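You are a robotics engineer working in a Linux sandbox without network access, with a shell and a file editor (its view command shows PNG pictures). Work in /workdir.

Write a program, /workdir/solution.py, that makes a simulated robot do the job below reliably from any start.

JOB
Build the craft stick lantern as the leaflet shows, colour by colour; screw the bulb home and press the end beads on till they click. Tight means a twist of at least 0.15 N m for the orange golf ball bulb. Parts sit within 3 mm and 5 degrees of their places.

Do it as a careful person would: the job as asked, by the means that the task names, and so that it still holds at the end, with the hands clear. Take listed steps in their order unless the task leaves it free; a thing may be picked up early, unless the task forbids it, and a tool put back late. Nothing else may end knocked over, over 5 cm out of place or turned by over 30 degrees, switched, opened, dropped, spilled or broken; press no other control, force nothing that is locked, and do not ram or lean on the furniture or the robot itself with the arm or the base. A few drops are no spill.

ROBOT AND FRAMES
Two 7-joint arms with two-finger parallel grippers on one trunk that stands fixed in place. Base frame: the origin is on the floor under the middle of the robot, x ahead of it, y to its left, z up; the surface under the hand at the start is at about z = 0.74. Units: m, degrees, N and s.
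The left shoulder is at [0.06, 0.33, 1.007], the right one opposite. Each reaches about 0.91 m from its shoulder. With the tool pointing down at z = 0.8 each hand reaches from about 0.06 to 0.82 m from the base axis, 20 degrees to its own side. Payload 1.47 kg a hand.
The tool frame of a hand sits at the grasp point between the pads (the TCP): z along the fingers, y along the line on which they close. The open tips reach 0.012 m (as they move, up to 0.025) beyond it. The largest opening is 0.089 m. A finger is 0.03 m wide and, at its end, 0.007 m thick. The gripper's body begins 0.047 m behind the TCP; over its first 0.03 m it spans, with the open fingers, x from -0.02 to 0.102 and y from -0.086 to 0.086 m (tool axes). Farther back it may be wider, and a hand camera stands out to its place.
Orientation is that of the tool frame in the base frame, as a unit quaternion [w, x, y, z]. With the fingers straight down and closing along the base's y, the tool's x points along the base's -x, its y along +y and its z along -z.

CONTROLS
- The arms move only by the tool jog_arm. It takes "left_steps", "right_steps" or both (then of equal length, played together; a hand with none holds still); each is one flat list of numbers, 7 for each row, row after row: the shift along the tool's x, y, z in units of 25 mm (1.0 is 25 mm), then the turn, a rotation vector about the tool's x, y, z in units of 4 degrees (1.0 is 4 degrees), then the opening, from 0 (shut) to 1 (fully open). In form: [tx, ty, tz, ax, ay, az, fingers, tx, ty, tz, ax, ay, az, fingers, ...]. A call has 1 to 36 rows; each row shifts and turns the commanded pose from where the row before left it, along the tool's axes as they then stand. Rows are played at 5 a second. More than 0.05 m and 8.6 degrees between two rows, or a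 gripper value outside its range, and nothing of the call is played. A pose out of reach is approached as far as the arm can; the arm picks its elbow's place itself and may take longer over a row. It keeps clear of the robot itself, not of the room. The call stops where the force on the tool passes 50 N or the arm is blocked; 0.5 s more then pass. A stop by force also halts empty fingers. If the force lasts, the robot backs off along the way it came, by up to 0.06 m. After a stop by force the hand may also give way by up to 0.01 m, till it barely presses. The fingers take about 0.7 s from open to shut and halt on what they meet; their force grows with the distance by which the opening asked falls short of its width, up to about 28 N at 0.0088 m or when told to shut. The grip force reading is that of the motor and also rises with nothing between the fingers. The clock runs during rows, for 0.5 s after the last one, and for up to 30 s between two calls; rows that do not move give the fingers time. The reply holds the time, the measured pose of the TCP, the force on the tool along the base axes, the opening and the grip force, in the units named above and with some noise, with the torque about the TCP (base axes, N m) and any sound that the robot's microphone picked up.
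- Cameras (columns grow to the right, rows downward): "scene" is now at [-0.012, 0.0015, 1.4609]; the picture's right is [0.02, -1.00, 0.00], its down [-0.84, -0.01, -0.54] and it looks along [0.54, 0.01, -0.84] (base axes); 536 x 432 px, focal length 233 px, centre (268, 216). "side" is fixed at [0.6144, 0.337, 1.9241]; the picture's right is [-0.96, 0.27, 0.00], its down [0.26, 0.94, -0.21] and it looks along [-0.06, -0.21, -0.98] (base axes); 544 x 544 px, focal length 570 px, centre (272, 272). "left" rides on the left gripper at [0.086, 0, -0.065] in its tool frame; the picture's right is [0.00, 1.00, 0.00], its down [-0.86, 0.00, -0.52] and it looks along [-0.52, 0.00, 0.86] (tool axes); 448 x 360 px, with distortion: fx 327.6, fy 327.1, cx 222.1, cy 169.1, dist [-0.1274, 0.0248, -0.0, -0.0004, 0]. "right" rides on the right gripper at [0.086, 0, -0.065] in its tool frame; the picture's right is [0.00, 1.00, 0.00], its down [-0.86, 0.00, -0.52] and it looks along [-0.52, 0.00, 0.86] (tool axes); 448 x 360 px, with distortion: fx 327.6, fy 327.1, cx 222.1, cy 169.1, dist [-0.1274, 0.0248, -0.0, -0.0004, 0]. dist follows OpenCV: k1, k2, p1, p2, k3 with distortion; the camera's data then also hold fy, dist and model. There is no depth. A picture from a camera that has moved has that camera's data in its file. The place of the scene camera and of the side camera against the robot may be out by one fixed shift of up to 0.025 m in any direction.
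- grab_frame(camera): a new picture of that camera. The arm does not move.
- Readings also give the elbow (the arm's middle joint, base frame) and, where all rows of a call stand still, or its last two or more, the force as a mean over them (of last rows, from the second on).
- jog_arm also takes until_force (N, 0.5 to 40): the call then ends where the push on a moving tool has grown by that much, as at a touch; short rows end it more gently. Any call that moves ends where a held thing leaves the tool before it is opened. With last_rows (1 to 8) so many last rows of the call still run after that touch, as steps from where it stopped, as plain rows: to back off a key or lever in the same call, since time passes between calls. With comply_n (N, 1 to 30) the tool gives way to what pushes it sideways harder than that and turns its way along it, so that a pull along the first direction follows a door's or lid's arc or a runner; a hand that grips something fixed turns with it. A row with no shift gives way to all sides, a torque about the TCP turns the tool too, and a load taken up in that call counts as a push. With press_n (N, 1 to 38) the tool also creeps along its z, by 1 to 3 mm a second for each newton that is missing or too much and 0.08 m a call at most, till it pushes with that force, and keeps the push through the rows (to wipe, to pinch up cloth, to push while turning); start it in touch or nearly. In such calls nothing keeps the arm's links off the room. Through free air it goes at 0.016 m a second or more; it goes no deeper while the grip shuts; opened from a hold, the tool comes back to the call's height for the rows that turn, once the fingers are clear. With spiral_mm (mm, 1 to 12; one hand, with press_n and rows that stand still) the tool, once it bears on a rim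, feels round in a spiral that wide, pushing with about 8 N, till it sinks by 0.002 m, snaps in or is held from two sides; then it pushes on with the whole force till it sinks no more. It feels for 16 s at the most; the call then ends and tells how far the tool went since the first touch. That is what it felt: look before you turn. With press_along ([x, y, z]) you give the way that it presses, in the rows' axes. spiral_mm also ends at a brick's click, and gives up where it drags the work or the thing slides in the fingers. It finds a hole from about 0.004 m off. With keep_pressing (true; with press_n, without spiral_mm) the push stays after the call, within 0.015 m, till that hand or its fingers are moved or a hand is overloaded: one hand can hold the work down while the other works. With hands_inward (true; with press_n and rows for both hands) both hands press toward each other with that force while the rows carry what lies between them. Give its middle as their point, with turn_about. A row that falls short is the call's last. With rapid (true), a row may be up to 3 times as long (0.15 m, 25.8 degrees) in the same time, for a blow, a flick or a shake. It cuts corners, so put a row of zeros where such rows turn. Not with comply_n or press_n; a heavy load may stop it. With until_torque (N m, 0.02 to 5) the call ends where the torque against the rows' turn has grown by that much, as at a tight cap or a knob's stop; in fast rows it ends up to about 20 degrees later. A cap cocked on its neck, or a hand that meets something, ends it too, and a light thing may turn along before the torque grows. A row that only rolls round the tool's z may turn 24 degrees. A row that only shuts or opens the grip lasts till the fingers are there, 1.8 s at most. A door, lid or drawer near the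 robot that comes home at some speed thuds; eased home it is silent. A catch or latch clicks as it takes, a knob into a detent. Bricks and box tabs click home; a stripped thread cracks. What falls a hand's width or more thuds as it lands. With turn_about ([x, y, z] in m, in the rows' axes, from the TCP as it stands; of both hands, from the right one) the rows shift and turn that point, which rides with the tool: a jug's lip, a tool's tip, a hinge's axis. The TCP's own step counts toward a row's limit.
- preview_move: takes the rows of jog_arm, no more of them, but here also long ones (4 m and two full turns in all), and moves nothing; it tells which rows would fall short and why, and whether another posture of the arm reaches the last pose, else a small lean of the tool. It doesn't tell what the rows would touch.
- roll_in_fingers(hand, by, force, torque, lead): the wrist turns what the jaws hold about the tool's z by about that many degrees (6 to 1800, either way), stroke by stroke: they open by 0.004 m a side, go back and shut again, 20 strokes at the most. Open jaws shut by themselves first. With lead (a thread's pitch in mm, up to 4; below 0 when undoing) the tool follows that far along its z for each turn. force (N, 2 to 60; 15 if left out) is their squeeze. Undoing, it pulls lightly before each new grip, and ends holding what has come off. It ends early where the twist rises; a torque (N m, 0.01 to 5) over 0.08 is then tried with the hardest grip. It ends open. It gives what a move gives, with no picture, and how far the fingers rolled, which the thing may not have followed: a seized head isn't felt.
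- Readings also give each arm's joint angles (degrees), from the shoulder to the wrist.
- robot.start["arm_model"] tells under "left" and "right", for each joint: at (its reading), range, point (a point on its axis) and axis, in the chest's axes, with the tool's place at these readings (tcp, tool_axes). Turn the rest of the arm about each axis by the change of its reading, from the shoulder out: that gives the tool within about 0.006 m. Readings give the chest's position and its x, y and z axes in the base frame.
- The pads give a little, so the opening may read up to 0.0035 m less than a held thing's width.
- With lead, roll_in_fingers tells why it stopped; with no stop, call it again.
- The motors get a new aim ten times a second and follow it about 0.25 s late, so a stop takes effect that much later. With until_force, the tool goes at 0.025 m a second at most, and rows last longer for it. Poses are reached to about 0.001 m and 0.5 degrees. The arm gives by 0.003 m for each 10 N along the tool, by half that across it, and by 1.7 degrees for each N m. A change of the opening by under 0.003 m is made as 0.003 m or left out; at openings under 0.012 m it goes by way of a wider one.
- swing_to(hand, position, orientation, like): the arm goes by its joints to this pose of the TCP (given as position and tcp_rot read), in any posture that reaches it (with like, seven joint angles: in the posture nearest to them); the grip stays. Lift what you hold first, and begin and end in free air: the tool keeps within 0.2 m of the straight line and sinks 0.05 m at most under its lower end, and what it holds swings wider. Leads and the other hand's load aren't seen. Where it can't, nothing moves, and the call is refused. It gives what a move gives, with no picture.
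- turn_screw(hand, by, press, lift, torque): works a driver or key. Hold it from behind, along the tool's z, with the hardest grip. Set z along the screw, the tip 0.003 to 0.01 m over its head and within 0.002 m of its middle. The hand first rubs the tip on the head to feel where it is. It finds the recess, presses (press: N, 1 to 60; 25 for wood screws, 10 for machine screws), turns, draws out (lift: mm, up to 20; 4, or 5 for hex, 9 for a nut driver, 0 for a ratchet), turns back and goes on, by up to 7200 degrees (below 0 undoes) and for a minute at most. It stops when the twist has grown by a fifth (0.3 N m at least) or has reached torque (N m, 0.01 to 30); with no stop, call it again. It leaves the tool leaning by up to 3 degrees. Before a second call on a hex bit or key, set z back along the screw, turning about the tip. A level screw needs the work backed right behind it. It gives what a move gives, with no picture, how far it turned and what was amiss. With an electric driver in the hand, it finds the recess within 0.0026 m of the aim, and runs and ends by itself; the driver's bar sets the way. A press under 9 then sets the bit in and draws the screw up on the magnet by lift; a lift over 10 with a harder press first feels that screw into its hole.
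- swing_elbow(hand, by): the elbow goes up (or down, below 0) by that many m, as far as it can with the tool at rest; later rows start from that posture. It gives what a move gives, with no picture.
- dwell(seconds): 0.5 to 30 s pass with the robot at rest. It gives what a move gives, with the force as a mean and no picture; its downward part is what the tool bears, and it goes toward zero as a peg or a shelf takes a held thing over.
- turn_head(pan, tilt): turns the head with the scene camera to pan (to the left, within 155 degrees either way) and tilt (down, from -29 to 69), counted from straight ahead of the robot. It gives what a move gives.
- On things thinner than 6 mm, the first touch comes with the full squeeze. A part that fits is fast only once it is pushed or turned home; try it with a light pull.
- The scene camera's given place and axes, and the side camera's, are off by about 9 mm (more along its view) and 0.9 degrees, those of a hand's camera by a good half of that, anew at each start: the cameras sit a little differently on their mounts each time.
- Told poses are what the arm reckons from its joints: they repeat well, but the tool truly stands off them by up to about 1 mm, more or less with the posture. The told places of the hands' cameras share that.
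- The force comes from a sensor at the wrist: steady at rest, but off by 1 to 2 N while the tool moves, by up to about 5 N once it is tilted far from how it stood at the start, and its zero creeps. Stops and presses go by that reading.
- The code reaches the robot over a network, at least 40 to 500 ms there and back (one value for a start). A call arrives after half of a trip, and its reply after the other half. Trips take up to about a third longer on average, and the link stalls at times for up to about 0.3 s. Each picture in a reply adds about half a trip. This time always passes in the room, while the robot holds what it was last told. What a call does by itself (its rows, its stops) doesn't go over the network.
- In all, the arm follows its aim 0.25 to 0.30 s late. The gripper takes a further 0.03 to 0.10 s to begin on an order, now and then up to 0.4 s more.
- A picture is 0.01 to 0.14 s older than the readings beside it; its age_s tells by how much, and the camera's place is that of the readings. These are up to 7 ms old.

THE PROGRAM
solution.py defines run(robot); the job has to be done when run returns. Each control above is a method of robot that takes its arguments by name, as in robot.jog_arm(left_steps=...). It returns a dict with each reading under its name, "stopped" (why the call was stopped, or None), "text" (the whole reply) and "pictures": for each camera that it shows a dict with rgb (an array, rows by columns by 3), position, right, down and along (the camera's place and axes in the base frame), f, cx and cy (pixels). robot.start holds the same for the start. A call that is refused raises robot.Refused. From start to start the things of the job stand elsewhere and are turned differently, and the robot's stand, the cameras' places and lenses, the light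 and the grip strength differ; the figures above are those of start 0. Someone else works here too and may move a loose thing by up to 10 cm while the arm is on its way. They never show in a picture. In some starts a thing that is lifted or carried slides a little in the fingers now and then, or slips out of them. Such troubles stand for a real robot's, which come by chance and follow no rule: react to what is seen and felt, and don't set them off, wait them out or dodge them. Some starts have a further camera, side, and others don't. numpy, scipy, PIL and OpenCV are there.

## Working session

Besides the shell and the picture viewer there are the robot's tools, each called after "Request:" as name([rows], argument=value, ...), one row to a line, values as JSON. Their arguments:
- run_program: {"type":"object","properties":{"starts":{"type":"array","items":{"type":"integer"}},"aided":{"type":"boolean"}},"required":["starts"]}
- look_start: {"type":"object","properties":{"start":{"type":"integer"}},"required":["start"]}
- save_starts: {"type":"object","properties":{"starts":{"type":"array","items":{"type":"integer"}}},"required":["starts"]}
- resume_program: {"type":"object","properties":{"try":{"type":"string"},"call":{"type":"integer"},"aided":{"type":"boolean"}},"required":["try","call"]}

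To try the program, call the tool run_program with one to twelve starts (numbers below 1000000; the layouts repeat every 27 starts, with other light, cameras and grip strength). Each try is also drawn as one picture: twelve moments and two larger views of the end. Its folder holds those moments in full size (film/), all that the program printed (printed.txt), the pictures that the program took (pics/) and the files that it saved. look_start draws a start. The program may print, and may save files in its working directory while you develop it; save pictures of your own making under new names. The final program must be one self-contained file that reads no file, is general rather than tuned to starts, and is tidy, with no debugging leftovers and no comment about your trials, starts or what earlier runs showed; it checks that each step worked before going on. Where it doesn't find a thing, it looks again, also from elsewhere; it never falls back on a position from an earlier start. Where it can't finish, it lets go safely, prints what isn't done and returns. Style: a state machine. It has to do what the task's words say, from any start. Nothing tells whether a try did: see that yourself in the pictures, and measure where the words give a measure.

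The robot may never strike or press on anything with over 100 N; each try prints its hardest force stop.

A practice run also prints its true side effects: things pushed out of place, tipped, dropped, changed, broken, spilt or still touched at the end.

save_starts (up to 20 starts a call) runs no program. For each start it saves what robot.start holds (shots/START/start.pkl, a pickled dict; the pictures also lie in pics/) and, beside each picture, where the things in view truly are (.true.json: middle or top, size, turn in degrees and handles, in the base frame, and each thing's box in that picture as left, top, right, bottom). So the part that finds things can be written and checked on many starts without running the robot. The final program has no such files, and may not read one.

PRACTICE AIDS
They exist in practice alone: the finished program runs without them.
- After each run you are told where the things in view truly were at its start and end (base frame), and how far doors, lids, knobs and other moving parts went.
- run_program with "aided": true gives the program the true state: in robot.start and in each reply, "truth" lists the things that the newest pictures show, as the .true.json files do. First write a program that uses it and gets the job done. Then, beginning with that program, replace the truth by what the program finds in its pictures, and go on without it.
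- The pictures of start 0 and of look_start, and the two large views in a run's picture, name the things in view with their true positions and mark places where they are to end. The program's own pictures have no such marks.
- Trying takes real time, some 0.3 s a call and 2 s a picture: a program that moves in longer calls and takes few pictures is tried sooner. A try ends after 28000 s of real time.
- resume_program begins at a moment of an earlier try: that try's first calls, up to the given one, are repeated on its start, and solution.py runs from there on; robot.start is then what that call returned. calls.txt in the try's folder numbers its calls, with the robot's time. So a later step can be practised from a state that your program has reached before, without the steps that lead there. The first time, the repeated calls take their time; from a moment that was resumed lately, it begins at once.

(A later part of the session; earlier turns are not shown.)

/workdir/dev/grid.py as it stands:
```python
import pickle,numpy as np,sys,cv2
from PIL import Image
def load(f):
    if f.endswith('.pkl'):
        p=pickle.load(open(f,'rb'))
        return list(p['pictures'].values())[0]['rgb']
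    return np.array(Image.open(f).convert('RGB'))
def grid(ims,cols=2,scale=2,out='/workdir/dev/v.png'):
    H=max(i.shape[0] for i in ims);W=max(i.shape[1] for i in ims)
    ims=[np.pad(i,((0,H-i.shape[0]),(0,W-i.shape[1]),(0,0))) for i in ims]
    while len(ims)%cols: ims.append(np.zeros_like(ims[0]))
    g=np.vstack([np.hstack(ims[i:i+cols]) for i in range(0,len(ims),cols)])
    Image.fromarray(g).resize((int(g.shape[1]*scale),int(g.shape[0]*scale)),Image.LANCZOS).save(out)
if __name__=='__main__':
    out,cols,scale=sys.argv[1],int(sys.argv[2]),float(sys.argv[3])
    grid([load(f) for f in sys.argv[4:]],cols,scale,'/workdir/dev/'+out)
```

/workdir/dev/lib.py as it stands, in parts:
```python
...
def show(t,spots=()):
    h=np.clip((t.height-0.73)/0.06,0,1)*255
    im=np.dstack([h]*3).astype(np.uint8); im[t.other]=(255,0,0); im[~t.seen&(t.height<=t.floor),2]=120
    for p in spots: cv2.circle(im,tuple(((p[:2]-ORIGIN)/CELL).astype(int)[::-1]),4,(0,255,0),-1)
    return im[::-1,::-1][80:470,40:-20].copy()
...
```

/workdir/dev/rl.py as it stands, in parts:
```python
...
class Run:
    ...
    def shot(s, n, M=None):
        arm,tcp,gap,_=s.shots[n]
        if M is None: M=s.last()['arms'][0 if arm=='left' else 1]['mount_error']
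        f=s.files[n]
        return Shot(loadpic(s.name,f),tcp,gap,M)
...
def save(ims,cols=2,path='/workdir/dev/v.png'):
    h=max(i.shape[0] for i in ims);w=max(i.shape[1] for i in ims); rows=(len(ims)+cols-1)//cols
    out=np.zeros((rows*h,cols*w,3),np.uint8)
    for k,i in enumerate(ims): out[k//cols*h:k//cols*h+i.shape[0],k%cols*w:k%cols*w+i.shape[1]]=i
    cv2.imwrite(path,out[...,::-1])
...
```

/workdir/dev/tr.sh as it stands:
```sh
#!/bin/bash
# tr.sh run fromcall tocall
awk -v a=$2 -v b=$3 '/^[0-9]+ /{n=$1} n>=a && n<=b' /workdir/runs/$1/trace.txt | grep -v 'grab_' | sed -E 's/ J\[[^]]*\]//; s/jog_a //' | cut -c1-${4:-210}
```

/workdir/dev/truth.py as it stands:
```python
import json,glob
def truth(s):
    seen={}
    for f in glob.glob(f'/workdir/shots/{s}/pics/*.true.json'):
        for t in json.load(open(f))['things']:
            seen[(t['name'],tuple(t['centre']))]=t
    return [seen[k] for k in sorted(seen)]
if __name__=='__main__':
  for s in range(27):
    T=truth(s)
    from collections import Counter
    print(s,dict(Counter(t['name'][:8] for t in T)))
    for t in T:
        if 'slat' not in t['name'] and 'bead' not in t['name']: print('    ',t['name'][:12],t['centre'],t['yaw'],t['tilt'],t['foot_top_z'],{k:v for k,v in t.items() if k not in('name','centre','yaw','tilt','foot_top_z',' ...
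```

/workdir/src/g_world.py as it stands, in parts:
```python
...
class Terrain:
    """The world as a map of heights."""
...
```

```bash
cd /workdir && cat dev/harness.py dev/rl.py; grep -n "press_bead" runs/018_start1/trace.txt | head; grep -n "press_bead" runs/018_start4/trace.txt | head;  grep -n "press_bead" runs/018_start9/trace.txt | head
```

```text
import pickle, time, zlib, os, functools, traceback
np.set_printoptions(precision=4, suppress=True, linewidth=170)
def fmt(T): return 'None' if T is None else f"{(T[:3,3]*1000).round(1)} ypr {Rotation.from_matrix(T[:3,:3]).as_euler('ZYX',degrees=True).round(1)}"
def report(f):
    if f.seen < 10: return 'unseen'
    names=np.array([p.colour for p in f.pieces])
    return f'sc {f.score:.2f} '+' '.join(f"{c}:{(names==c).sum()}/{f.good[names==c].mean():.2f}" for c in sorted(set(names)))
class Spy:
    def __init__(s, robot):
        s._r = robot; s.start = robot.start; s.Refused = robot.Refused; s.n = 0; s.t = 0; s.log = open('trace.txt', 'w'); s.truth = robot.start.get('truth'); s.pics = {}
    def say(s, *a): print(*a, file=s.log, flush=True)
    def __getattr__(s, name):
        f = getattr(s._r, name)
        def g(**kw):
            s.n += 1
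            try: r = f(**kw)
            except s._r.Refused as e:
                s.say(s.n, name, 'REFUSED', e); raise
            h = kw.get('hand') or ('left' if 'left_steps' in kw else 'right' if 'right_steps' in kw else None)
            opts = ' '.join(f"{k[:5]}={len(v) // 7 if k.endswith('steps') else v}" for k, v in kw.items() if k not in ('like', 'position', 'orientation', 'hand', 'press_along'))
            line = f'{s.n} {name[:5]} {opts}'
            if h and 'time_s' in r:
                s.t = r['time_s']; w,x,y,z = r[h+'_tcp_rot']; M = Rotation.from_quat([x,y,z,w]).as_matrix()
                line += f" t={s.t} {h[0]} p{r[h+'_position']} z{M[:,2].round(2)} F{r[h+'_contact_force']} T{r[h+'_wrist_torque']} g {r[h+'_finger_gap']} J{np.round(r[h+'_joint angles']).astype(int)}"
            if r.get('stopped'): line += ' STOP ' + str(r['stopped'])
            extra = [l for l in r['text'].split('\n') if not l.startswith(('time_s', 'left_', 'right_', 'chest', 'head', 'taken', 'left joints', 'right joints', 'stopped'))]
            if extra: line += ' | ' + ' | '.join(extra)
            s.say(line)
            if 'truth' in r: s.truth = r['truth']
            return r
        return g
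def snapshot(job):
    w = job.world; P = lambda p: None if p is None else (p.kind.name, p.pose)
    return dict(world=dict(table=w.table, leaflet=w.leaflet, base=w.base, surveyed=w.surveyed), built=[P(p) for p in w.built], parts=[P(p) for p in w.parts],
        votes=zlib.compress(w.votes.astype(np.float16).tobytes(), 1), steps=[(k.name, list(pl)) for k, pl in job.steps],
        arms=[dict({k: getattr(a, k) for k in ('aim', 'opening', 'mount_error', 'parked', 'clicked')}, reply={k: v for k, v in a.reply.items() if k not in ('pictures', 'truth')}, held=P(a.held), grasp=a.grasp and tuple(a.grasp)) for a in job.crew.arms],
        arm=job.arm and job.arm.name, part=P(job.part), index=w.parts.index(job.part) if job.part in w.parts else None, job=dict(place=job.place, tries=job.tries, failed=list(job.failed)))
def restore(job, d):
    K = {k.name: k for k in KINDS}; P = lambda p: None if p is None else Part(K[p[0]], p[1]); w = job.world
    vars(w).update(d['world']); w.built = [P(p) for p in d['built']]; w.parts = [P(p) for p in d['parts']]
    w.votes = np.frombuffer(zlib.decompress(d['votes']), np.float16).reshape(w.votes.shape).astype(np.float32)
    job.steps = [(K[k], pl) for k, pl in d['steps']]; vars(job).update(d['job'])
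    for a, e in zip(job.crew.arms, d['arms']):
        vars(a).update(e); a.held = P(e['held']); a.grasp = e['grasp'] and Grasp(*e['grasp'])
        if a.name == d['arm']: job.arm = a
    job.part = P(d['part']) if d['index'] is None else w.parts[d['index']]
STATES = 'survey choose search inspect pick route set_down lay_aside hand_over mount find_lantern check push_down screw press_bead done recover stop'.split()
def run(robot):
    spy = Spy(robot); snaps = []; shots = {}
    if RESUME:
        old = pickle.load(open(RESUME[0], 'rb')); spy.start = dict(old['start']); spy.n = RESUME[1]
    def wrap_state(name):
        f = getattr(Job, name)
        @functools.wraps(f)
        def g(job):
            snaps.append((spy.n, name, snapshot(job)))
            spy.say('==', name, job.steps[0][0].name if job.steps else '', 'call', spy.n, 't', spy.t, 'tries', job.tries)
            t0 = time.process_time()
            try: nxt = f(job)
            except Trouble as e: spy.say('!!', name, e); raise
            if name == 'survey': spy.say('  base', fmt(job.world.base), [fmt(a.mount_error) for a in job.crew.arms], [(p.kind.name[:3], round(float(p.pose[2, 2]), 1)) for p in job.world.parts if p.pose[2, 2] < 0.9], len(job.world.parts))
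            if name == 'inspect': spy.say('  part', fmt(job.part.pose), 'axis', job.part.pose[:3, 2].round(2))
            if name == 'route': spy.say('  choice', round(job.choice.cost, 1), fmt(job.choice.tool))
            if name in ('set_down', 'hand_over', 'search', 'lay_aside', 'find_lantern', 'push_down') and VERBOSE: print(f'[{spy.n}] {name}', job.kind.name)
            if name == 'done' and STOP_AFTER and len(job.world.built) >= STOP_AFTER: return None
            return nxt
        setattr(Job, name, g)
    for name in STATES: wrap_state(name)
    def after(cls, name, tell):
        f = getattr(cls, name)
        def g(*a, **k):
            r = f(*a, **k); tell(r, *a); return r
        setattr(cls, name, g)
    after(Crew, 'look', lambda r, c, arm: shots.__setitem__(spy.n, (arm.name, arm.tool[:3, 3], arm.gap, spy.truth)))
    after(Crew, 'look_in_hand', lambda r, c, arm: spy.say('  held', fmt(arm.held.pose), 'world', fmt(r.tool @ arm.held.pose), 'rel', fmt(inv(c.world.base) @ r.tool @ arm.held.pose)))
    after(World, 'fit_base', lambda r, w, *a: len(a) == 2 and spy.say('  base', r and fmt(r.pose), r and report(r)))
    after(World, 'fit_mounted', lambda r, w, sh, k, place: spy.say('  seat', r is not None and fmt(inv(place) @ r)))
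    after(Routes, 'pick', lambda c, r, part, *a: spy.say('  pickplan', part.middle.round(3), round(c.cost, 1), c.arm and c.arm.name, c.grasp and c.grasp.exact, c.tool is not None and c.tool[:3, 2].round(2)))
    after(Job, 'try_twist', lambda r, *a: spy.say('  twist', r))
    job = Job(spy)
    if RESUME:
        n, name, d = [s for s in old['snaps'] if s[0] == RESUME[1] and s[1] == RESUME[2]][0]
        restore(job, d); job.survey = getattr(job, name)
    try: job.run()
    except Exception:
        spy.say(traceback.format_exc()); print(traceback.format_exc()[-700:])
    finally:
        pickle.dump(dict(snaps=snaps, shots=shots, start={k: v for k, v in spy.start.items() if k != 'pictures'}), open('snaps.pkl', 'wb'))
        print('calls', spy.n, 'time', spy.t, 'built', len(job.world.built))
# helpers to reload a run
from lib import *
class Run:
    def __init__(s, name):
        s.name = name; d = pickle.load(open(f'/workdir/runs/{name}/snaps.pkl','rb')); s.snaps=d['snaps']; s.shots=d['shots']; s.start=d['start']
        s.K={k.name:k for k in KINDS}
        fs=sorted((f.split('/')[-1][:-4] for f in glob.glob(f'/workdir/runs/{name}/pics/*.png')),key=lambda f:int(f.split('_')[0])); fs=[f for f in fs if not f.startswith('000')]
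        if len(fs)!=len(s.shots): print('pics',len(fs),'shots',len(s.shots))
        s.files=dict(zip(sorted(s.shots)[::-1],fs[::-1]))
    def snap(s, call, state=None):
        c=[x for x in s.snaps if x[0]<=call and (state is None or x[1]==state)]
        return c[-1][2]
    def last(s): return s.snaps[-1][2]
    def shot(s, n, M=None):
        arm,tcp,gap,_=s.shots[n]
        if M is None: M=s.last()['arms'][0 if arm=='left' else 1]['mount_error']
        f=s.files[n]
        return Shot(loadpic(s.name,f),tcp,gap,M)
    def part(s,p): return None if p is None else Part(s.K[p[0]],p[1])
    def job(s, call, state=None):
        import zlib
        d=s.snap(call,state); r=R(); r.start=s.start; r.Refused=Exception; job=Job(r); P=s.part; w=job.world
        vars(w).update(d['world']); w.built = [P(p) for p in d['built']]; w.parts = [P(p) for p in d['parts']]
        w.votes = np.frombuffer(zlib.decompress(d['votes']), np.float16).reshape(w.votes.shape).astype(np.float32)
        job.steps = [(s.K[k], pl) for k, pl in d['steps']]; vars(job).update(d['job'])
        for a, e in zip(job.crew.arms, d['arms']):
            vars(a).update(e); a.held = P(e['held']); a.grasp = e['grasp'] and Grasp(*e['grasp'])
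            if a.name == d['arm']: job.arm = a
        job.part = P(d['part']) if d['index'] is None else w.parts[d['index']]
        return job
def save(ims,cols=2,path='/workdir/dev/v.png'):
    h=max(i.shape[0] for i in ims);w=max(i.shape[1] for i in ims); rows=(len(ims)+cols-1)//cols
    out=np.zeros((rows*h,cols*w,3),np.uint8)
    for k,i in enumerate(ims): out[k//cols*h:k//cols*h+i.shape[0],k%cols*w:k%cols*w+i.shape[1]]=i
    cv2.imwrite(path,out[...,::-1])
def fitview(sh,pieces,f,scale=3,crop=True):
    im=cv2.resize(sh.rgb.astype(np.uint8),None,fx=scale,fy=scale,interpolation=cv2.INTER_CUBIC)
    m=cv2.resize(sh.hidden.astype(np.uint8),None,fx=scale,fy=scale,interpolation=0); im[(m-cv2.erode(m,np.ones((3,3))))>0]=(255,0,255)
    _,P,n,t,b,o=f.match(sh,pieces,2)
    if not len(P): return im
    uv=sh.project(apply(f.pose,P)); miss=np.sum((uv-t)*n,1)
    for u,mi,be in zip(uv,miss,b):
        c=(0,255,255) if abs(mi)<1.2 and be>0.12 else (255,0,0) if be>0.12 else (255,255,0)
        cv2.circle(im,tuple(np.round(((u+0.5)*scale-0.5)*16).astype(int)),16,c,-1,cv2.LINE_AA,4)
    if crop:
        lo=np.maximum((uv.min(0)-20)*scale,0).astype(int); hi=((uv.max(0)+20)*scale).astype(int); im=im[lo[1]:hi[1],lo[0]:hi[0]]
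    return im
967:== press_bead bead call 648 t 1033.8 tries 0
973:!! press_bead the right hand did not get through: out of reach
980:== press_bead bead call 655 t 1046.1 tries 1
1043:== press_bead bead call 696 t 1105.2 tries 0
1050:!! press_bead the right hand did not get through: out of reach
1057:== press_bead bead call 704 t 1117.8 tries 1
1123:== press_bead bead call 747 t 1176.6 tries 0
1190:== press_bead bead call 795 t 1247.6 tries 0
1197:!! press_bead the right hand did not get through: out of reach
1204:== press_bead bead call 803 t 1262.9 tries 1
961:== press_bead bead call 639 t 1183.4 tries 0
967:!! press_bead the right hand did not get through: out of reach
974:== press_bead bead call 646 t 1196.7 tries 1
1041:== press_bead bead call 689 t 1267.4 tries 0
1047:!! press_bead the right hand did not get through: out of reach
1054:== press_bead bead call 696 t 1281.5 tries 1
1122:== press_bead bead call 741 t 1352.8 tries 0
1042:== press_bead bead call 704 t 1119.5 tries 0
1050:!! press_bead the right hand did not get through: out of reach
1057:== press_bead bead call 713 t 1134.8 tries 1
1124:== press_bead bead call 756 t 1192.8 tries 0
1130:!! press_bead the right hand did not get through: out of reach
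1137:== press_bead bead call 763 t 1204.0 tries 1
1203:== press_bead bead call 806 t 1261.7 tries 0
1210:!! press_bead the right hand did not get through: out of reach
1218:== press_bead bead call 815 t 1276.6 tries 1
1336:== press_bead bead call 897 t 1422.5 tries 2
```

```bash
cd /workdir && for r in 018_start1 018_start4 018_start9; do echo == $r; grep -E "press_n|heard" runs/$r/trace.txt | sed -E 's/ J\[[^]]*\]//; s/jog_a //' | cut -c1-260; done
```

```text
== 018_start1
652 right=5 press=12 t=1043.5 r p[0.5838, 0.0056, 0.9181] z[ 0.01  0.   -1.  ] F[-3.5, -3.4, 11.7] T[0.0, 0.12, 0.01] g 0.0 | heard: snap
701 right=5 press=20 t=1115.3 r p[0.5011, -0.0804, 0.9179] z[ 0. -0. -1.] F[-6.8, -3.9, 20.2] T[-0.06, 0.25, 0.0] g 0.0 | heard: snap
753 right=5 press=29 t=1189.3 r p[0.4999, 0.0906, 0.9186] z[ 0.    0.01 -1.  ] F[-0.2, -0.9, 0.1] T[0.06, 0.05, -0.01] g 0.0 STOP stopped in row 5 (right hand): the force on the tool passed its limit at 50 N (the readings are from after the stop); the commande
800 right=5 press=12 t=1260.3 r p[0.415, 0.0033, 0.9178] z[ 0.01  0.   -1.  ] F[-2.5, -4.2, 11.5] T[-0.03, 0.13, 0.0] g 0.0 | heard: snap | stops so far: 1, the hardest at 50 N
== 018_start4
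643 right=5 press=12 t=1193.8 r p[0.4959, 0.1344, 0.9173] z[ 0.01  0.   -1.  ] F[-2.4, -3.2, 11.5] T[-0.06, 0.1, 0.02] g 0.0 | heard: snap
693 right=5 press=12 t=1277.7 r p[0.398, 0.0673, 0.9173] z[ 0.01  0.   -1.  ] F[-1.7, -3.5, 11.0] T[-0.04, 0.13, 0.03] g 0.0 | heard: snap
749 right=8 until=40 t=1370.8 r p[0.5716, 0.0398, 0.9178] z[ 0.03  0.02 -1.  ] F[-2.4, -2.6, 5.2] T[-0.02, 0.21, 0.02] g 0.0 STOP stopped in row 7 (right hand): the force on the tool passed its limit at 52 N (the readings are from after the stop); the commande
== 018_start9
710 right=5 press=20 t=1132.3 r p[0.5211, 0.003, 0.9179] z[ 0.01  0.01 -1.  ] F[-3.4, -3.6, 19.7] T[-0.08, 0.27, 0.01] g 0.0 | heard: snap
760 right=5 press=12 t=1201.5 r p[0.6236, 0.0543, 0.9182] z[ 0.12  0.07 -0.99] F[-2.3, -2.8, 10.7] T[-0.06, 0.19, 0.01] g 0.0 | heard: snap
811 right=5 press=20 t=1273.0 r p[0.5703, 0.161, 0.9183] z[ 0.11  0.11 -0.99] F[-4.7, -5.9, 19.4] T[-0.06, 0.26, 0.01] g 0.0 | heard: snap
903 right=5 press=20 t=1436.1 r p[0.463, 0.1099, 0.9179] z[ 0.01  0.01 -1.  ] F[-2.2, -3.4, 19.2] T[-0.1, 0.22, -0.01] g 0.0 | heard: snap
```

```bash
cd /workdir && dev/tr.sh 018_start1 735 756 700; echo; dev/tr.sh 018_start4 728 752 700
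```

```text
735 right=3 t=1162.8 r p[0.496, 0.0881, 0.9183] z[ 0.    0.01 -1.  ] F[0.4, -0.4, -0.5] T[0.06, 0.07, 0.0] g 0.0185
736 right=7 until=5 t=1164.9 r p[0.497, 0.0882, 0.9061] z[ 0.    0.01 -1.  ] F[0.6, -0.2, -0.4] T[0.06, 0.04, -0.01] g 0.0185
737 right=1 t=1165.8 r p[0.497, 0.0882, 0.9062] z[ 0.    0.01 -1.  ] F[0.3, -0.3, -0.3] T[0.04, 0.04, 0.0] g 0.0185
  held [ 0.4 -0.1 28.5] ypr [  -0.2   -0.9 -179.7] world [496.9  88.9 877.8] ypr [91.6  0.2  0.1] rel [ 59.9 -60.6 137.9] ypr [-44.8   0.2   0.1]
739 right=1 until=5 t=1167.4 r p[0.4971, 0.0883, 0.9052] z[ 0.    0.01 -1.  ] F[0.3, -0.3, 0.2] T[0.02, 0.05, 0.0] g 0.0185 STOP stopped in row 1 (right hand): the force on the tool changed by as much as was asked; the commanded pose now lies on the row's line, as far along as the tool got
740 right=1 t=1168.5 r p[0.4971, 0.0883, 0.9051] z[ 0.    0.01 -1.  ] F[0.3, -0.2, -0.4] T[0.04, 0.04, 0.0] g 0.0269
741 right=5 t=1170.3 r p[0.4962, 0.088, 0.9548] z[ 0.    0.01 -1.  ] F[0.2, -0.5, -0.5] T[0.08, 0.03, -0.01] g 0.0269
== check bead call 741 t 1170.3 tries 0
742 right=1 t=1171.3 r p[0.4963, 0.0881, 0.9547] z[ 0.    0.01 -1.  ] F[0.4, -0.3, -0.5] T[0.04, 0.05, 0.0] g 0.0269
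  base [498.9   4.1 740.1] ypr [136.6  -0.   -0. ] sc 0.34 blue:49/0.84 brown:123/0.85 cream:226/0.96 foot:122/0.68 green:152/0.86 hole:17/0.94 orange:62/0.85 post:16/0.75 red:161/0.74 rim:116/0.75 white:12/0.67 yellow:162/0.80
  seat [ 0.3 -0.1  2.1] ypr [-0.  -0.4  0.1]
744 right=1 t=1173.5 r p[0.4964, 0.0881, 0.9547] z[ 0.    0.01 -1.  ] F[0.5, -0.4, -0.5] T[0.05, 0.06, 0.0] g 0.0696
745 swing  t=1175.7 r p[0.5536, 0.018, 1.0126] z[-0.07  0.52 -0.85] F[0.5, -0.6, -0.6] T[0.11, 0.1, 0.03] g 0.0696
746 right=1 t=1176.6 r p[0.5537, 0.0183, 1.0125] z[-0.07  0.52 -0.85] F[0.6, -0.4, -0.4] T[0.07, 0.11, 0.03] g 0.0696
  base [499.2   4.  739.7] ypr [136.4   0.   -0.1] sc 0.34 blue:116/0.91 brown:220/0.89 china:20/1.00 cream:628/0.88 foot:171/0.77 green:274/0.77 hole:28/0.82 orange:113/0.86 post:28/0.86 red:323/0.68 rim:145/0.77 white:47/0.87 yellow:320/0.69
  seat [0.4 0.2 2.1] ypr [ 0.  -0.2 -0.6]
== press_bead bead call 747 t 1176.6 tries 0
748 right=1 t=1179.0 r p[0.5537, 0.0182, 1.0126] z[-0.07  0.52 -0.85] F[0.5, -0.4, -0.5] T[0.07, 0.1, 0.02] g 0.0
749 swing  t=1181.3 r p[0.4978, 0.0884, 0.9429] z[-0. -0. -1.] F[0.3, -0.1, -0.6] T[0.01, 0.03, 0.0] g 0.0
750 right=10 until=3 t=1184.0 r p[0.4969, 0.0887, 0.9194] z[-0. -0. -1.] F[0.4, -0.2, 0.6] T[0.09, 0.0, 0.0] g 0.0 STOP stopped in row 10 (right hand): the force on the tool changed by as much as was asked; the commanded pose now lies on the row's line, as far along as the tool got
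751 right=5 press=12 t=1185.7 r p[0.4974, 0.0892, 0.9191] z[ 0.    0.01 -1.  ] F[-3.3, -3.3, 11.8] T[-0.03, 0.16, -0.01] g 0.0
752 right=5 press=20 t=1187.5 r p[0.4981, 0.09, 0.9187] z[ 0.01  0.01 -1.  ] F[-4.9, -5.1, 19.6] T[-0.09, 0.19, 0.0] g 0.0
753 right=5 press=29 t=1189.3 r p[0.4999, 0.0906, 0.9186] z[ 0.    0.01 -1.  ] F[-0.2, -0.9, 0.1] T[0.06, 0.05, -0.01] g 0.0 STOP stopped in row 5 (right hand): the force on the tool passed its limit at 50 N (the readings are from after the stop); the commanded pose is now the measured one | heard: snap | stops so far: 1, the hardest at 50 N
754 right=4 t=1190.9 r p[0.499, 0.0909, 0.9586] z[ 0.01  0.01 -1.  ] F[0.4, -0.2, -0.6] T[0.04, 0.05, -0.01] g 0.0 | stops so far: 1, the hardest at 50 N
== done bead call 754 t 1190.9 tries 0
== choose bead call 754 t 1190.9 tries 0
== inspect bead call 754 t 1190.9 tries 0
755 right=1 t=1194.3 r p[0.499, 0.0907, 0.9579] z[ 0.01  0.01 -1.  ] F[0.5, -0.2, -0.5] T[0.04, 0.06, -0.01] g 0.07 | stops so far: 1, the hardest at 50 N
756 swing  t=1196.9 r p[0.7292, -0.1466, 0.8935] z[ 0.16 -0.11 -0.98] F[0.0, -0.4, -0.5] T[0.06, -0.03, 0.01] g 0.07 | stops so far: 1, the hardest at 50 N

  held [-1.9 -0.1 27.4] ypr [  0.1  -8.7 179.9] world [563.8  36.1 899.3] ypr [34.4 -0.6  0.1] rel [-59.5 -60.2 159.3] ypr [-90.   -0.6   0.1]
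  base [480.6  51.  739.8] ypr [124.5  -0.   -0. ] sc 0.35 blue:78/0.86 brown:167/0.94 china:51/0.69 cream:789/0.95 foot:200/0.85 green:213/0.76 hole:11/0.18 orange:103/0.75 post:44/0.59 red:235/0.63 rim:71/0.76 white:34/0.71 yellow:269/0.75
729 right=3 t=1336.8 r p[0.5616, 0.0342, 0.9169] z[ 0.13  0.09 -0.99] F[0.6, -0.4, 0.0] T[0.07, 0.07, 0.04] g 0.0185
730 right=7 until=5 t=1339.2 r p[0.5622, 0.034, 0.9049] z[ 0.13  0.09 -0.99] F[0.5, -0.8, 0.3] T[0.07, 0.08, 0.04] g 0.0185
731 right=1 t=1340.4 r p[0.5621, 0.0341, 0.9049] z[ 0.13  0.09 -0.99] F[0.5, -0.8, 0.2] T[0.07, 0.08, 0.04] g 0.0185
  held [-1.8 -0.  27.3] ypr [  0.1  -8.4 179.9] world [564.   35.5 877.6] ypr [34.4 -0.3 -0.1] rel [-60.  -60.1 137.8] ypr [-90.   -0.3  -0.1]
733 right=1 until=5 t=1342.1 r p[0.5621, 0.034, 0.9046] z[ 0.13  0.09 -0.99] F[-1.2, -2.0, 3.9] T[0.05, 0.1, 0.03] g 0.0185
734 right=1 t=1343.8 r p[0.5621, 0.034, 0.9046] z[ 0.13  0.09 -0.99] F[0.5, -0.6, 0.2] T[0.08, 0.07, 0.04] g 0.0272
735 right=5 t=1345.7 r p[0.562, 0.0338, 0.9523] z[ 0.13  0.09 -0.99] F[0.7, -0.5, -0.1] T[0.07, 0.09, 0.04] g 0.0272
== check bead call 735 t 1345.7 tries 0
736 right=1 t=1346.8 r p[0.5621, 0.0339, 0.9523] z[ 0.13  0.09 -0.99] F[0.6, -0.6, 0.0] T[0.08, 0.08, 0.04] g 0.0272
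  base [480.8  51.2 740.1] ypr [124.5  -0.   -0. ] sc 0.31 blue:40/0.78 brown:113/0.91 china:6/1.00 cream:379/0.91 foot:125/0.84 green:127/0.81 hole:11/0.82 orange:39/0.90 post:15/0.73 red:130/0.62 rim:65/0.91 white:6/0.50 yellow:142/0.77
  seat [0.5 0.2 2.6] ypr [ 0.  -0.7  0.1]
738 right=1 t=1349.5 r p[0.5621, 0.0338, 0.9523] z[ 0.13  0.09 -0.99] F[0.6, -0.4, 0.0] T[0.07, 0.07, 0.04] g 0.0697
739 swing  t=1351.6 r p[0.5038, 0.0915, 1.0185] z[ 0.39 -0.05 -0.92] F[0.5, -0.7, 0.3] T[0.11, 0.09, 0.06] g 0.0697
740 right=1 t=1352.8 r p[0.5039, 0.0917, 1.0186] z[ 0.39 -0.05 -0.92] F[0.4, -1.0, 0.1] T[0.14, 0.06, 0.07] g 0.0697
  base [480.4  50.9 739.8] ypr [124.5  -0.    0. ] sc 0.35 blue:79/0.78 brown:205/0.93 china:37/0.70 cream:799/0.87 foot:144/0.83 green:229/0.70 hole:20/0.70 orange:77/0.92 post:15/0.73 red:253/0.76 rim:102/0.89 white:40/0.60 yellow:252/0.74
  seat [0.1 0.4 2. ] ypr [ 0.  -0.3  0.4]
== press_bead bead call 741 t 1352.8 tries 0
742 right=1 t=1355.7 r p[0.5039, 0.0917, 1.0187] z[ 0.39 -0.05 -0.92] F[0.5, -0.9, 0.1] T[0.13, 0.07, 0.07] g 0.0
743 swing  t=1357.8 r p[0.5639, 0.0348, 0.9436] z[-0.  0. -1.] F[0.6, -0.4, 0.1] T[0.05, 0.08, 0.02] g 0.0
744 right=10 until=3 t=1360.8 r p[0.5634, 0.0351, 0.9187] z[ 0.  0. -1.] F[0.7, -0.4, 0.7] T[0.09, 0.04, 0.02] g 0.0 STOP stopped in row 10 (right hand): the force on the tool changed by as much as was asked; the commanded pose now lies on the row's line, as far along as the tool got
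745 right=5 press=12 t=1362.7 r p[0.5642, 0.0355, 0.9185] z[ 0.  0. -1.] F[-4.2, -4.2, 12.5] T[-0.01, 0.19, 0.02] g 0.0
746 right=5 press=20 t=1364.7 r p[0.565, 0.0361, 0.9178] z[ 0.01  0.01 -1.  ] F[-6.0, -5.0, 19.8] T[-0.03, 0.24, 0.0] g 0.0
747 right=5 press=29 t=1366.6 r p[0.5665, 0.037, 0.9173] z[ 0.01  0.01 -1.  ] F[-6.3, -6.0, 28.8] T[-0.1, 0.29, 0.03] g 0.0
748 right=5 press=38 t=1368.5 r p[0.5685, 0.0381, 0.9176] z[ 0.02  0.01 -1.  ] F[-6.4, -6.8, 38.3] T[-0.14, 0.26, 0.02] g 0.0
749 right=8 until=40 t=1370.8 r p[0.5716, 0.0398, 0.9178] z[ 0.03  0.02 -1.  ] F[-2.4, -2.6, 5.2] T[-0.02, 0.21, 0.02] g 0.0 STOP stopped in row 7 (right hand): the force on the tool passed its limit at 52 N (the readings are from after the stop); the commanded pose is now the measured one | heard: snap | stops so far: 1, the hardest at 52 N
750 right=4 t=1372.6 r p[0.572, 0.0394, 0.957] z[ 0.04  0.02 -1.  ] F[0.5, -0.6, 0.0] T[0.09, 0.07, 0.03] g 0.0 | stops so far: 1, the hardest at 52 N
== done bead call 750 t 1372.6 tries 0
== choose bead call 750 t 1372.6 tries 0
== inspect bead call 750 t 1372.6 tries 0
751 right=1 t=1376.4 r p[0.572, 0.0395, 0.9568] z[ 0.04  0.02 -1.  ] F[0.4, -0.5, 0.2] T[0.08, 0.06, 0.04] g 0.07 | stops so far: 1, the hardest at 52 N
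752 swing  t=1379.6 r p[0.7555, -0.3358, 0.8467] z[ 0.44  0.26 -0.86] F[0.4, -0.9, 0.1] T[0.12, 0.03, 0.1] g 0.07 | stops so far: 1, the hardest at 52 N
```

```bash
cd /workdir && dev/tr.sh 018_start4 751 775 200 | head -50; cat dev/lib.py | head -60
```

```text
751 right=1 t=1376.4 r p[0.572, 0.0395, 0.9568] z[ 0.04  0.02 -1.  ] F[0.4, -0.5, 0.2] T[0.08, 0.06, 0.04] g 0.07 | stops so far: 1, the hardest at 52 N
752 swing  t=1379.6 r p[0.7555, -0.3358, 0.8467] z[ 0.44  0.26 -0.86] F[0.4, -0.9, 0.1] T[0.12, 0.03, 0.1] g 0.07 | stops so far: 1, the hardest at 52 N
753 right=1 t=1381.6 r p[0.7554, -0.337, 0.847] z[ 0.44  0.26 -0.86] F[0.4, -0.7, 0.0] T[0.09, 0.03, 0.09] g 0.07 | stops so far: 1, the hardest at 52 N
755 swing  t=1384.9 r p[0.7486, -0.2969, 0.8448] z[ 0.39 -0.05 -0.92] F[0.5, -0.8, 0.0] T[0.11, 0.06, 0.07] g 0.07 | stops so far: 1, the hardest at 52 N
756 right=1 t=1386.1 r p[0.7487, -0.2967, 0.8449] z[ 0.39 -0.05 -0.92] F[0.6, -0.9, 0.1] T[0.12, 0.09, 0.08] g 0.07 | stops so far: 1, the hardest at 52 N
758 swing  t=1390.4 r p[0.7483, -0.3173, 0.8458] z[ 0.38  0.   -0.92] F[0.6, -1.0, 0.1] T[0.13, 0.08, 0.08] g 0.07 | stops so far: 1, the hardest at 52 N
759 swing  t=1393.1 r p[0.7489, -0.3367, 0.8473] z[ 0.39  0.04 -0.92] F[0.5, -0.6, 0.0] T[0.1, 0.06, 0.07] g 0.07 | stops so far: 1, the hardest at 52 N
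760 right=1 t=1394.3 r p[0.749, -0.3374, 0.8473] z[ 0.39  0.04 -0.92] F[0.5, -0.9, -0.1] T[0.12, 0.05, 0.08] g 0.07 | stops so far: 1, the hardest at 52 N
  part [ 793.7 -324.7  749.7] ypr [130.6  89.9   8.7] axis [-0.53  0.85  0.  ]
== pick bead call 761 t 1394.3 tries 0
  pickplan [ 0.789 -0.317  0.75 ] inf None None False
  pickplan [ 0.789 -0.317  0.75 ] inf None None False
!! pick there is no way to take the bead
== recover bead call 761 t 1394.3 tries 1
762 right=1 t=1419.3 r p[0.749, -0.3374, 0.8473] z[ 0.39  0.04 -0.92] F[0.4, -0.9, -0.1] T[0.12, 0.04, 0.08] g 0.07 | stops so far: 1, the hardest at 52 N
== choose bead call 763 t 1419.3 tries 1
== inspect bead call 763 t 1419.3 tries 1
764 swing  t=1422.8 r p[0.7544, -0.2984, 0.8479] z[ 0.44 -0.26 -0.86] F[0.5, -1.0, -0.2] T[0.12, 0.04, 0.07] g 0.07 | stops so far: 1, the hardest at 52 N
765 right=1 t=1424.0 r p[0.7541, -0.2976, 0.848] z[ 0.44 -0.26 -0.86] F[0.5, -1.1, 0.0] T[0.13, 0.05, 0.08] g 0.07 | stops so far: 1, the hardest at 52 N
767 swing  t=1427.5 r p[0.7482, -0.338, 0.8452] z[ 0.38  0.05 -0.92] F[0.7, -1.1, -0.1] T[0.14, 0.09, 0.08] g 0.07 | stops so far: 1, the hardest at 52 N
768 right=1 t=1428.6 r p[0.7484, -0.3378, 0.8456] z[ 0.38  0.05 -0.92] F[0.6, -1.0, -0.1] T[0.14, 0.08, 0.09] g 0.07 | stops so far: 1, the hardest at 52 N
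770 swing  t=1433.1 r p[0.7544, -0.2698, 0.838] z[ 0.45 -0.35 -0.82] F[0.7, -1.2, 0.0] T[0.15, 0.08, 0.07] g 0.07 | stops so far: 1, the hardest at 52 N
771 right=1 t=1434.2 r p[0.7543, -0.2698, 0.8379] z[ 0.44 -0.35 -0.82] F[0.5, -1.2, 0.1] T[0.15, 0.07, 0.08] g 0.07 | stops so far: 1, the hardest at 52 N
  part [ 793.8 -324.1  749.5] ypr [133.9  89.8  10.1] axis [-0.56  0.83  0.  ]
== pick bead call 772 t 1434.2 tries 1
  pickplan [ 0.789 -0.317  0.75 ] inf None None False
  pickplan [ 0.789 -0.317  0.75 ] inf None None False
!! pick there is no way to take the bead
== recover bead call 772 t 1434.2 tries 2
773 right=1 t=1437.2 r p[0.7544, -0.2699, 0.838] z[ 0.45 -0.35 -0.82] F[0.6, -1.1, 0.0] T[0.14, 0.07, 0.07] g 0.07 | stops so far: 1, the hardest at 52 N
== choose bead call 774 t 1437.2 tries 2
== inspect bead call 774 t 1437.2 tries 2
775 swing  t=1440.8 r p[0.7489, -0.315, 0.8484] z[ 0.52  0.   -0.86] F[0.5, -1.2, 0.2] T[0.14, 0.07, 0.12] g 0.07 | stops so far: 1, the hardest at 52 N
import glob,pickle,sys,json
sys.path.insert(0,'/workdir/dev')
for f in sorted(glob.glob('/workdir/src/*.py')): exec(compile(open(f).read(),f,'exec'))
np.set_printoptions(precision=4,suppress=True,linewidth=170)
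from grid import grid
from truth import truth
def loadlog(run): return {e['name']:e for e in pickle.load(open(f'/workdir/runs/{run}/log.pkl','rb'))}
def loadpic(run,name):
    from PIL import Image
    p=json.load(open(f'/workdir/runs/{run}/pics/{name}.json')); p['rgb']=np.array(Image.open(f'/workdir/runs/{run}/pics/{name}.png').convert('RGB')); return p
def overlay(sh,items,scale=3,box=None):
    im=cv2.resize(sh.rgb.astype(np.uint8),None,fx=scale,fy=scale,interpolation=cv2.INTER_CUBIC)
    m=cv2.resize(sh.hidden.astype(np.uint8),None,fx=scale,fy=scale,interpolation=0)
    im[(m-cv2.erode(m,np.ones((3,3))))>0]=(255,0,255)
    allp=[]
    for pieces,T in items:
        P,n,o=sh.edges(pieces,T)
        if not len(P): continue
        uv=sh.project(apply(T,P)); allp.append(uv)
        for u in uv: cv2.circle(im,tuple(np.round(((u+0.5)*scale-0.5)*16).astype(int)),12,(0,255,255),-1,cv2.LINE_AA,4)
    if box and allp:
        a=np.vstack(allp);c=((a.min(0)+a.max(0))/2*scale).astype(int); im=np.pad(im,((box,box),(box,box),(0,0))); im=im[c[1]:c[1]+2*box,c[0]:c[0]+2*box]
    return im
def report(f):
    if f.seen<10: return 'unseen'
    names=np.array([p.colour for p in f.pieces])
    return ' '.join(f"{c}:{(names==c).sum()}/{f.good[names==c].mean():.2f}/{-np.median(f.misses[(names==c)&f.good]) if (f.good&(names==c)).any() else 0:+.2f}" for c in sorted(set(names)))
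def fmt(T): return f"{(T[:3,3]*1000).round(1)} ypr {Rotation.from_matrix(T[:3,:3]).as_euler('ZYX',degrees=True).round(2)}"
mounts=pickle.load(open('/workdir/dev/mounts.pkl','rb'))
def mk(e,M): return Shot(e['pic'],e['tool'][:3,3],e['gap'],M)
def world_from(s,verbose=True):
    import time
    L=loadlog(f'015_start{s}'); S={k:mk(e,mounts[s,e['hand']]) for k,e in L.items()}
    w=World(); w.leaflet=find_leaflet([S['leaf0'],S['leaf1']],0.74)
    w.base=w.find_base(S['rightbase']).pose
    t0=time.time()
    for k in S:
        if k[-1] in '0123' and k[:-1] in ('left','right') or k in('rightbase','rightframe'): w.observe(S[k])
    if verbose: print(s,'observe',round(time.time()-t0,1),[(p.kind.name[:3],round(float(p.pose[2,2]),1)) for p in w.parts if p.pose[2,2]<0.95],len(w.parts))
    return w
def show(t,spots=()):
    h=np.clip((t.height-0.73)/0.06,0,1)*255
    im=np.dstack([h]*3).astype(np.uint8); im[t.other]=(255,0,0); im[~t.seen&(t.height<=t.floor),2]=120
    for p in spots: cv2.circle(im,tuple(((p[:2]-ORIGIN)/CELL).astype(int)[::-1]),4,(0,255,0),-1)
    return im[::-1,::-1][80:470,40:-20].copy()
class R: pass
def arms_of(s):
    r=R(); r.start=pickle.load(open(f'/workdir/shots/{s}/start.pkl','rb')); return [Arm(r,h) for h in ('left','right')]
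def desc(c):
    if c.tool is None: return 'none'
    return f"{c.cost:.1f} {c.arm.name} p{c.tool[:3,3].round(3)} z{c.tool[:3,2].round(2)} x{c.tool[:3,0].round(2)} ex={c.grasp.exact}"
import time
```

```bash
cd /workdir/dev && cat > t20.py <<'E'
from rl import *
r=Run('018_start4')
job=r.job(761,'pick')
t=Terrain(job.world)
ims=[r.shot(n).rgb.astype(np.uint8) for n in (754,757,761)]
ims.append(show(t))
save(ims,2)
print(job.world.leaflet)
print([x for x in truth(4) if 'bead' in str(x)][:2])
E
python t20.py; cat truth.py
```

```text
(array([[ 0.0084,  0.4986, -0.8668,  0.7987],
       [-1.    ,  0.0042, -0.0073, -0.2947],
       [-0.    ,  0.8668,  0.4986,  0.74  ],
       [ 0.    ,  0.    ,  0.    ,  1.    ]]), np.float64(0.41633098265579094), np.float64(0.31667145825851795))
[{'name': 'blue end bead', 'centre': [0.749, -0.11, 0.749], 'size': [0.019, 0.019, 0.018], 'yaw': -103.0, 'tilt': 0, 'foot_top_z': [0.74, 0.758]}]
import json,glob
def truth(s):
    seen={}
    for f in glob.glob(f'/workdir/shots/{s}/pics/*.true.json'):
        for t in json.load(open(f))['things']:
            seen[(t['name'],tuple(t['centre']))]=t
    return [seen[k] for k in sorted(seen)]
if __name__=='__main__':
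  for s in range(27):
    T=truth(s)
    from collections import Counter
    print(s,dict(Counter(t['name'][:8] for t in T)))
    for t in T:
        if 'slat' not in t['name'] and 'bead' not in t['name']: print('    ',t['name'][:12],t['centre'],t['yaw'],t['tilt'],t['foot_top_z'],{k:v for k,v in t.items() if k not in('name','centre','yaw','tilt','foot_top_z','size','box')} or '')
```

View /workdir/dev/v.png

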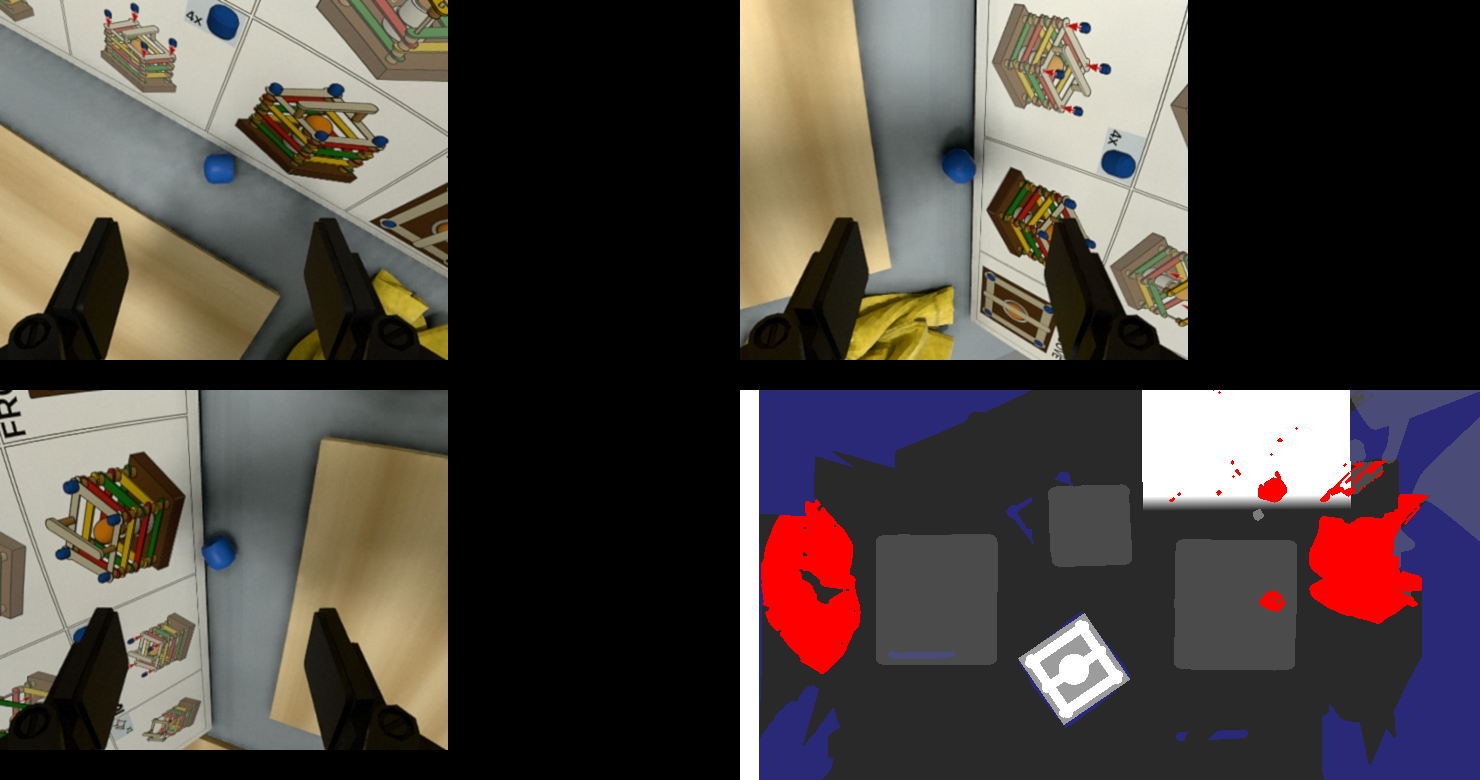

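```bash
cd /workdir && for r in 018_start1 018_start9; do n=$(grep -n "not where" runs/$r/trace.txt | head -1 | cut -d: -f1); sed -n "$((n-14)),$((n+22))p" runs/$r/trace.txt | grep -v grab_ | sed -E 's/ J\[[^]]*\]//; s/jog_a //; s/ F\[.*//' | cut -c1-130; echo; done; ls runs/018_start1; tail -5 runs/018_start1/printed.txt
```

```text
142 swing  t=296.4 r p[0.4928, -0.2394, 0.9121] z[ 0.16  0.11 -0.98]
143 right=1 t=297.4 r p[0.493, -0.2392, 0.9122] z[ 0.16  0.11 -0.98]
145 swing  t=300.8 r p[0.5022, -0.31, 0.8972] z[ 0.08  0.26 -0.96]
146 right=1 t=301.8 r p[0.5023, -0.31, 0.8972] z[ 0.08  0.26 -0.96]
  part [ 483.  -243.7  744.4] ypr [129.8   3.6  -4.1] axis [-0.09  0.    1.  ]
== pick green slat call 147 t 301.8 tries 0
  pickplan [ 0.482 -0.244  0.758] 1.6 right True [-0.02  0.13 -0.99]
148 swing  t=306.1 r p[0.496, -0.2808, 0.8595] z[ 0.02  0.19 -0.98]
149 swing  t=308.5 r p[0.4853, -0.2502, 0.8248] z[-0.02  0.13 -0.99]
150 right=1 t=309.8 r p[0.4854, -0.2502, 0.8249] z[-0.02  0.13 -0.99]
151 right=1 t=310.8 r p[0.4854, -0.2502, 0.8249] z[-0.02  0.13 -0.99]
!! pick the green slat is not where it was
== recover green slat call 152 t 310.8 tries 1
153 right=1 t=312.5 r p[0.4854, -0.2502, 0.8249] z[-0.02  0.13 -0.99]
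154 right=1 t=313.4 r p[0.4854, -0.2502, 0.8249] z[-0.02  0.13 -0.99]
== choose green slat call 155 t 313.4 tries 1
  pickplan [0.592 0.35  0.763] 2.2 left True [ 0. -0. -1.]
  pickplan [0.549 0.345 0.762] 2.3 left True [ 0.02  0.01 -1.  ]
== inspect green slat call 155 t 313.4 tries 1
156 right=2 t=316.9 r p[0.4859, -0.2509, 0.8855] z[-0.02  0.13 -0.99]
157 swing  t=319.4 r p[0.5402, 0.3114, 0.9636] z[ 0.29  0.52 -0.8 ]
158 right=3 t=320.8 r p[0.5408, 0.3105, 0.9041] z[ 0.29  0.52 -0.8 ]
159 right=1 t=321.7 r p[0.5407, 0.3106, 0.9033] z[ 0.29  0.52 -0.8 ]
161 swing  t=325.5 r p[0.6031, 0.251, 0.8808] z[ 0.19  0.69 -0.7 ]
162 right=1 t=326.4 r p[0.6034, 0.2509, 0.8808] z[ 0.19  0.69 -0.69]
  part [592.2 350.9 748.3] ypr [96.8 -0.2 -0.4] axis [-0.01 -0.    1.  ]
== pick green slat call 163 t 326.4 tries 1
  pickplan [0.592 0.351 0.762] 2.1 left True [ 0.01  0.   -1.  ]
164 swing  t=331.7 r p[0.6328, -0.0571, 1.189] z[ 0.58  0.45 -0.68]
165 swing  t=336.4 r p[0.4302, -0.3504, 1.2996] z[ 0.82 -0.   -0.58]
166 swing  t=339.7 l p[0.6003, 0.3895, 1.3898] z[ 1.   -0.03  0.01]

  part [ 463.3 -151.2  740.4] ypr [104.4  -0.1   1. ] axis [0.02 0.   1.  ]
== pick green slat call 115 t 256.3 tries 0
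  pickplan [ 0.464 -0.151  0.754] 1.1 right True [-0.02 -0.   -1.  ]
116 swing  t=260.4 r p[0.4518, -0.2019, 0.8662] z[-0.08  0.16 -0.98]
117 swing  t=262.7 r p[0.4594, -0.1831, 0.8424] z[-0.06  0.07 -1.  ]
118 swing  t=265.0 r p[0.4652, -0.1572, 0.8177] z[-0.02 -0.   -1.  ]
119 right=1 t=266.3 r p[0.4652, -0.1571, 0.8177] z[-0.02 -0.   -1.  ]
120 right=1 t=267.2 r p[0.4652, -0.1571, 0.8177] z[-0.02 -0.   -1.  ]
122 right=1 t=268.5 r p[0.4647, -0.1567, 0.8064] z[-0.02 -0.   -1.  ]
123 right=8 until=4 t=270.8 r p[0.465, -0.1573, 0.7681] z[-0.02 -0.   -1.  ]
124 right=1 t=271.7 r p[0.4651, -0.1572, 0.7684] z[-0.02 -0.   -1.  ]
!! pick the green slat is not where it was
== recover green slat call 125 t 271.7 tries 1
126 right=6 t=274.1 r p[0.4646, -0.1573, 0.8211] z[-0.02 -0.   -1.  ]
127 right=1 t=275.6 r p[0.4648, -0.1573, 0.8216] z[-0.02 -0.   -1.  ]
128 right=1 t=276.5 r p[0.4648, -0.1573, 0.8216] z[-0.02 -0.   -1.  ]
== choose green slat call 129 t 276.5 tries 1
  pickplan [ 0.605 -0.19   0.761] 1.6 right True [-0.02 -0.   -1.  ]
  pickplan [0.606 0.374 0.762] 2.3 left True [-0.    0.01 -1.  ]
  pickplan [0.649 0.375 0.762] 2.0 left True [-0.01  0.   -1.  ]
  pickplan [ 0.473 -0.208  0.756] 1.1 right True [-0.    0.02 -1.  ]
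== inspect green slat call 129 t 276.5 tries 1
130 swing  t=280.1 r p[0.473, -0.1948, 0.9108] z[ 0.    0.19 -0.98]
131 right=1 t=281.0 r p[0.4733, -0.1944, 0.9103] z[ 0.    0.19 -0.98]
133 swing  t=284.5 r p[0.5254, -0.2763, 0.8853] z[-0.06  0.52 -0.85]
134 right=1 t=285.4 r p[0.5252, -0.2763, 0.8853] z[-0.06  0.52 -0.85]
  part [ 474.5 -209.7  740. ] ypr [104.5   0.1  -2.1] axis [-0.04 -0.01  1.  ]
== pick green slat call 135 t 285.4 tries 1
  pickplan [ 0.474 -0.21   0.754] 1.1 right True [ 0.04  0.01 -1.  ]
136 swing  t=289.1 r p[0.4936, -0.249, 0.8402] z[-0.09  0.22 -0.97]
137 swing  t=291.4 r p[0.472, -0.2044, 0.818] z[ 0.04  0.   -1.  ]

calls.txt
film
film.png
pics
printed.txt
snaps.pkl
solution.py
trace.txt
press_bead: the right hand did not get through: out of reach
press_bead: the right hand did not get through: out of reach
press_bead: the right hand did not get through: out of reach
The lantern is built.
calls 804 time 1269.4 built 18
```

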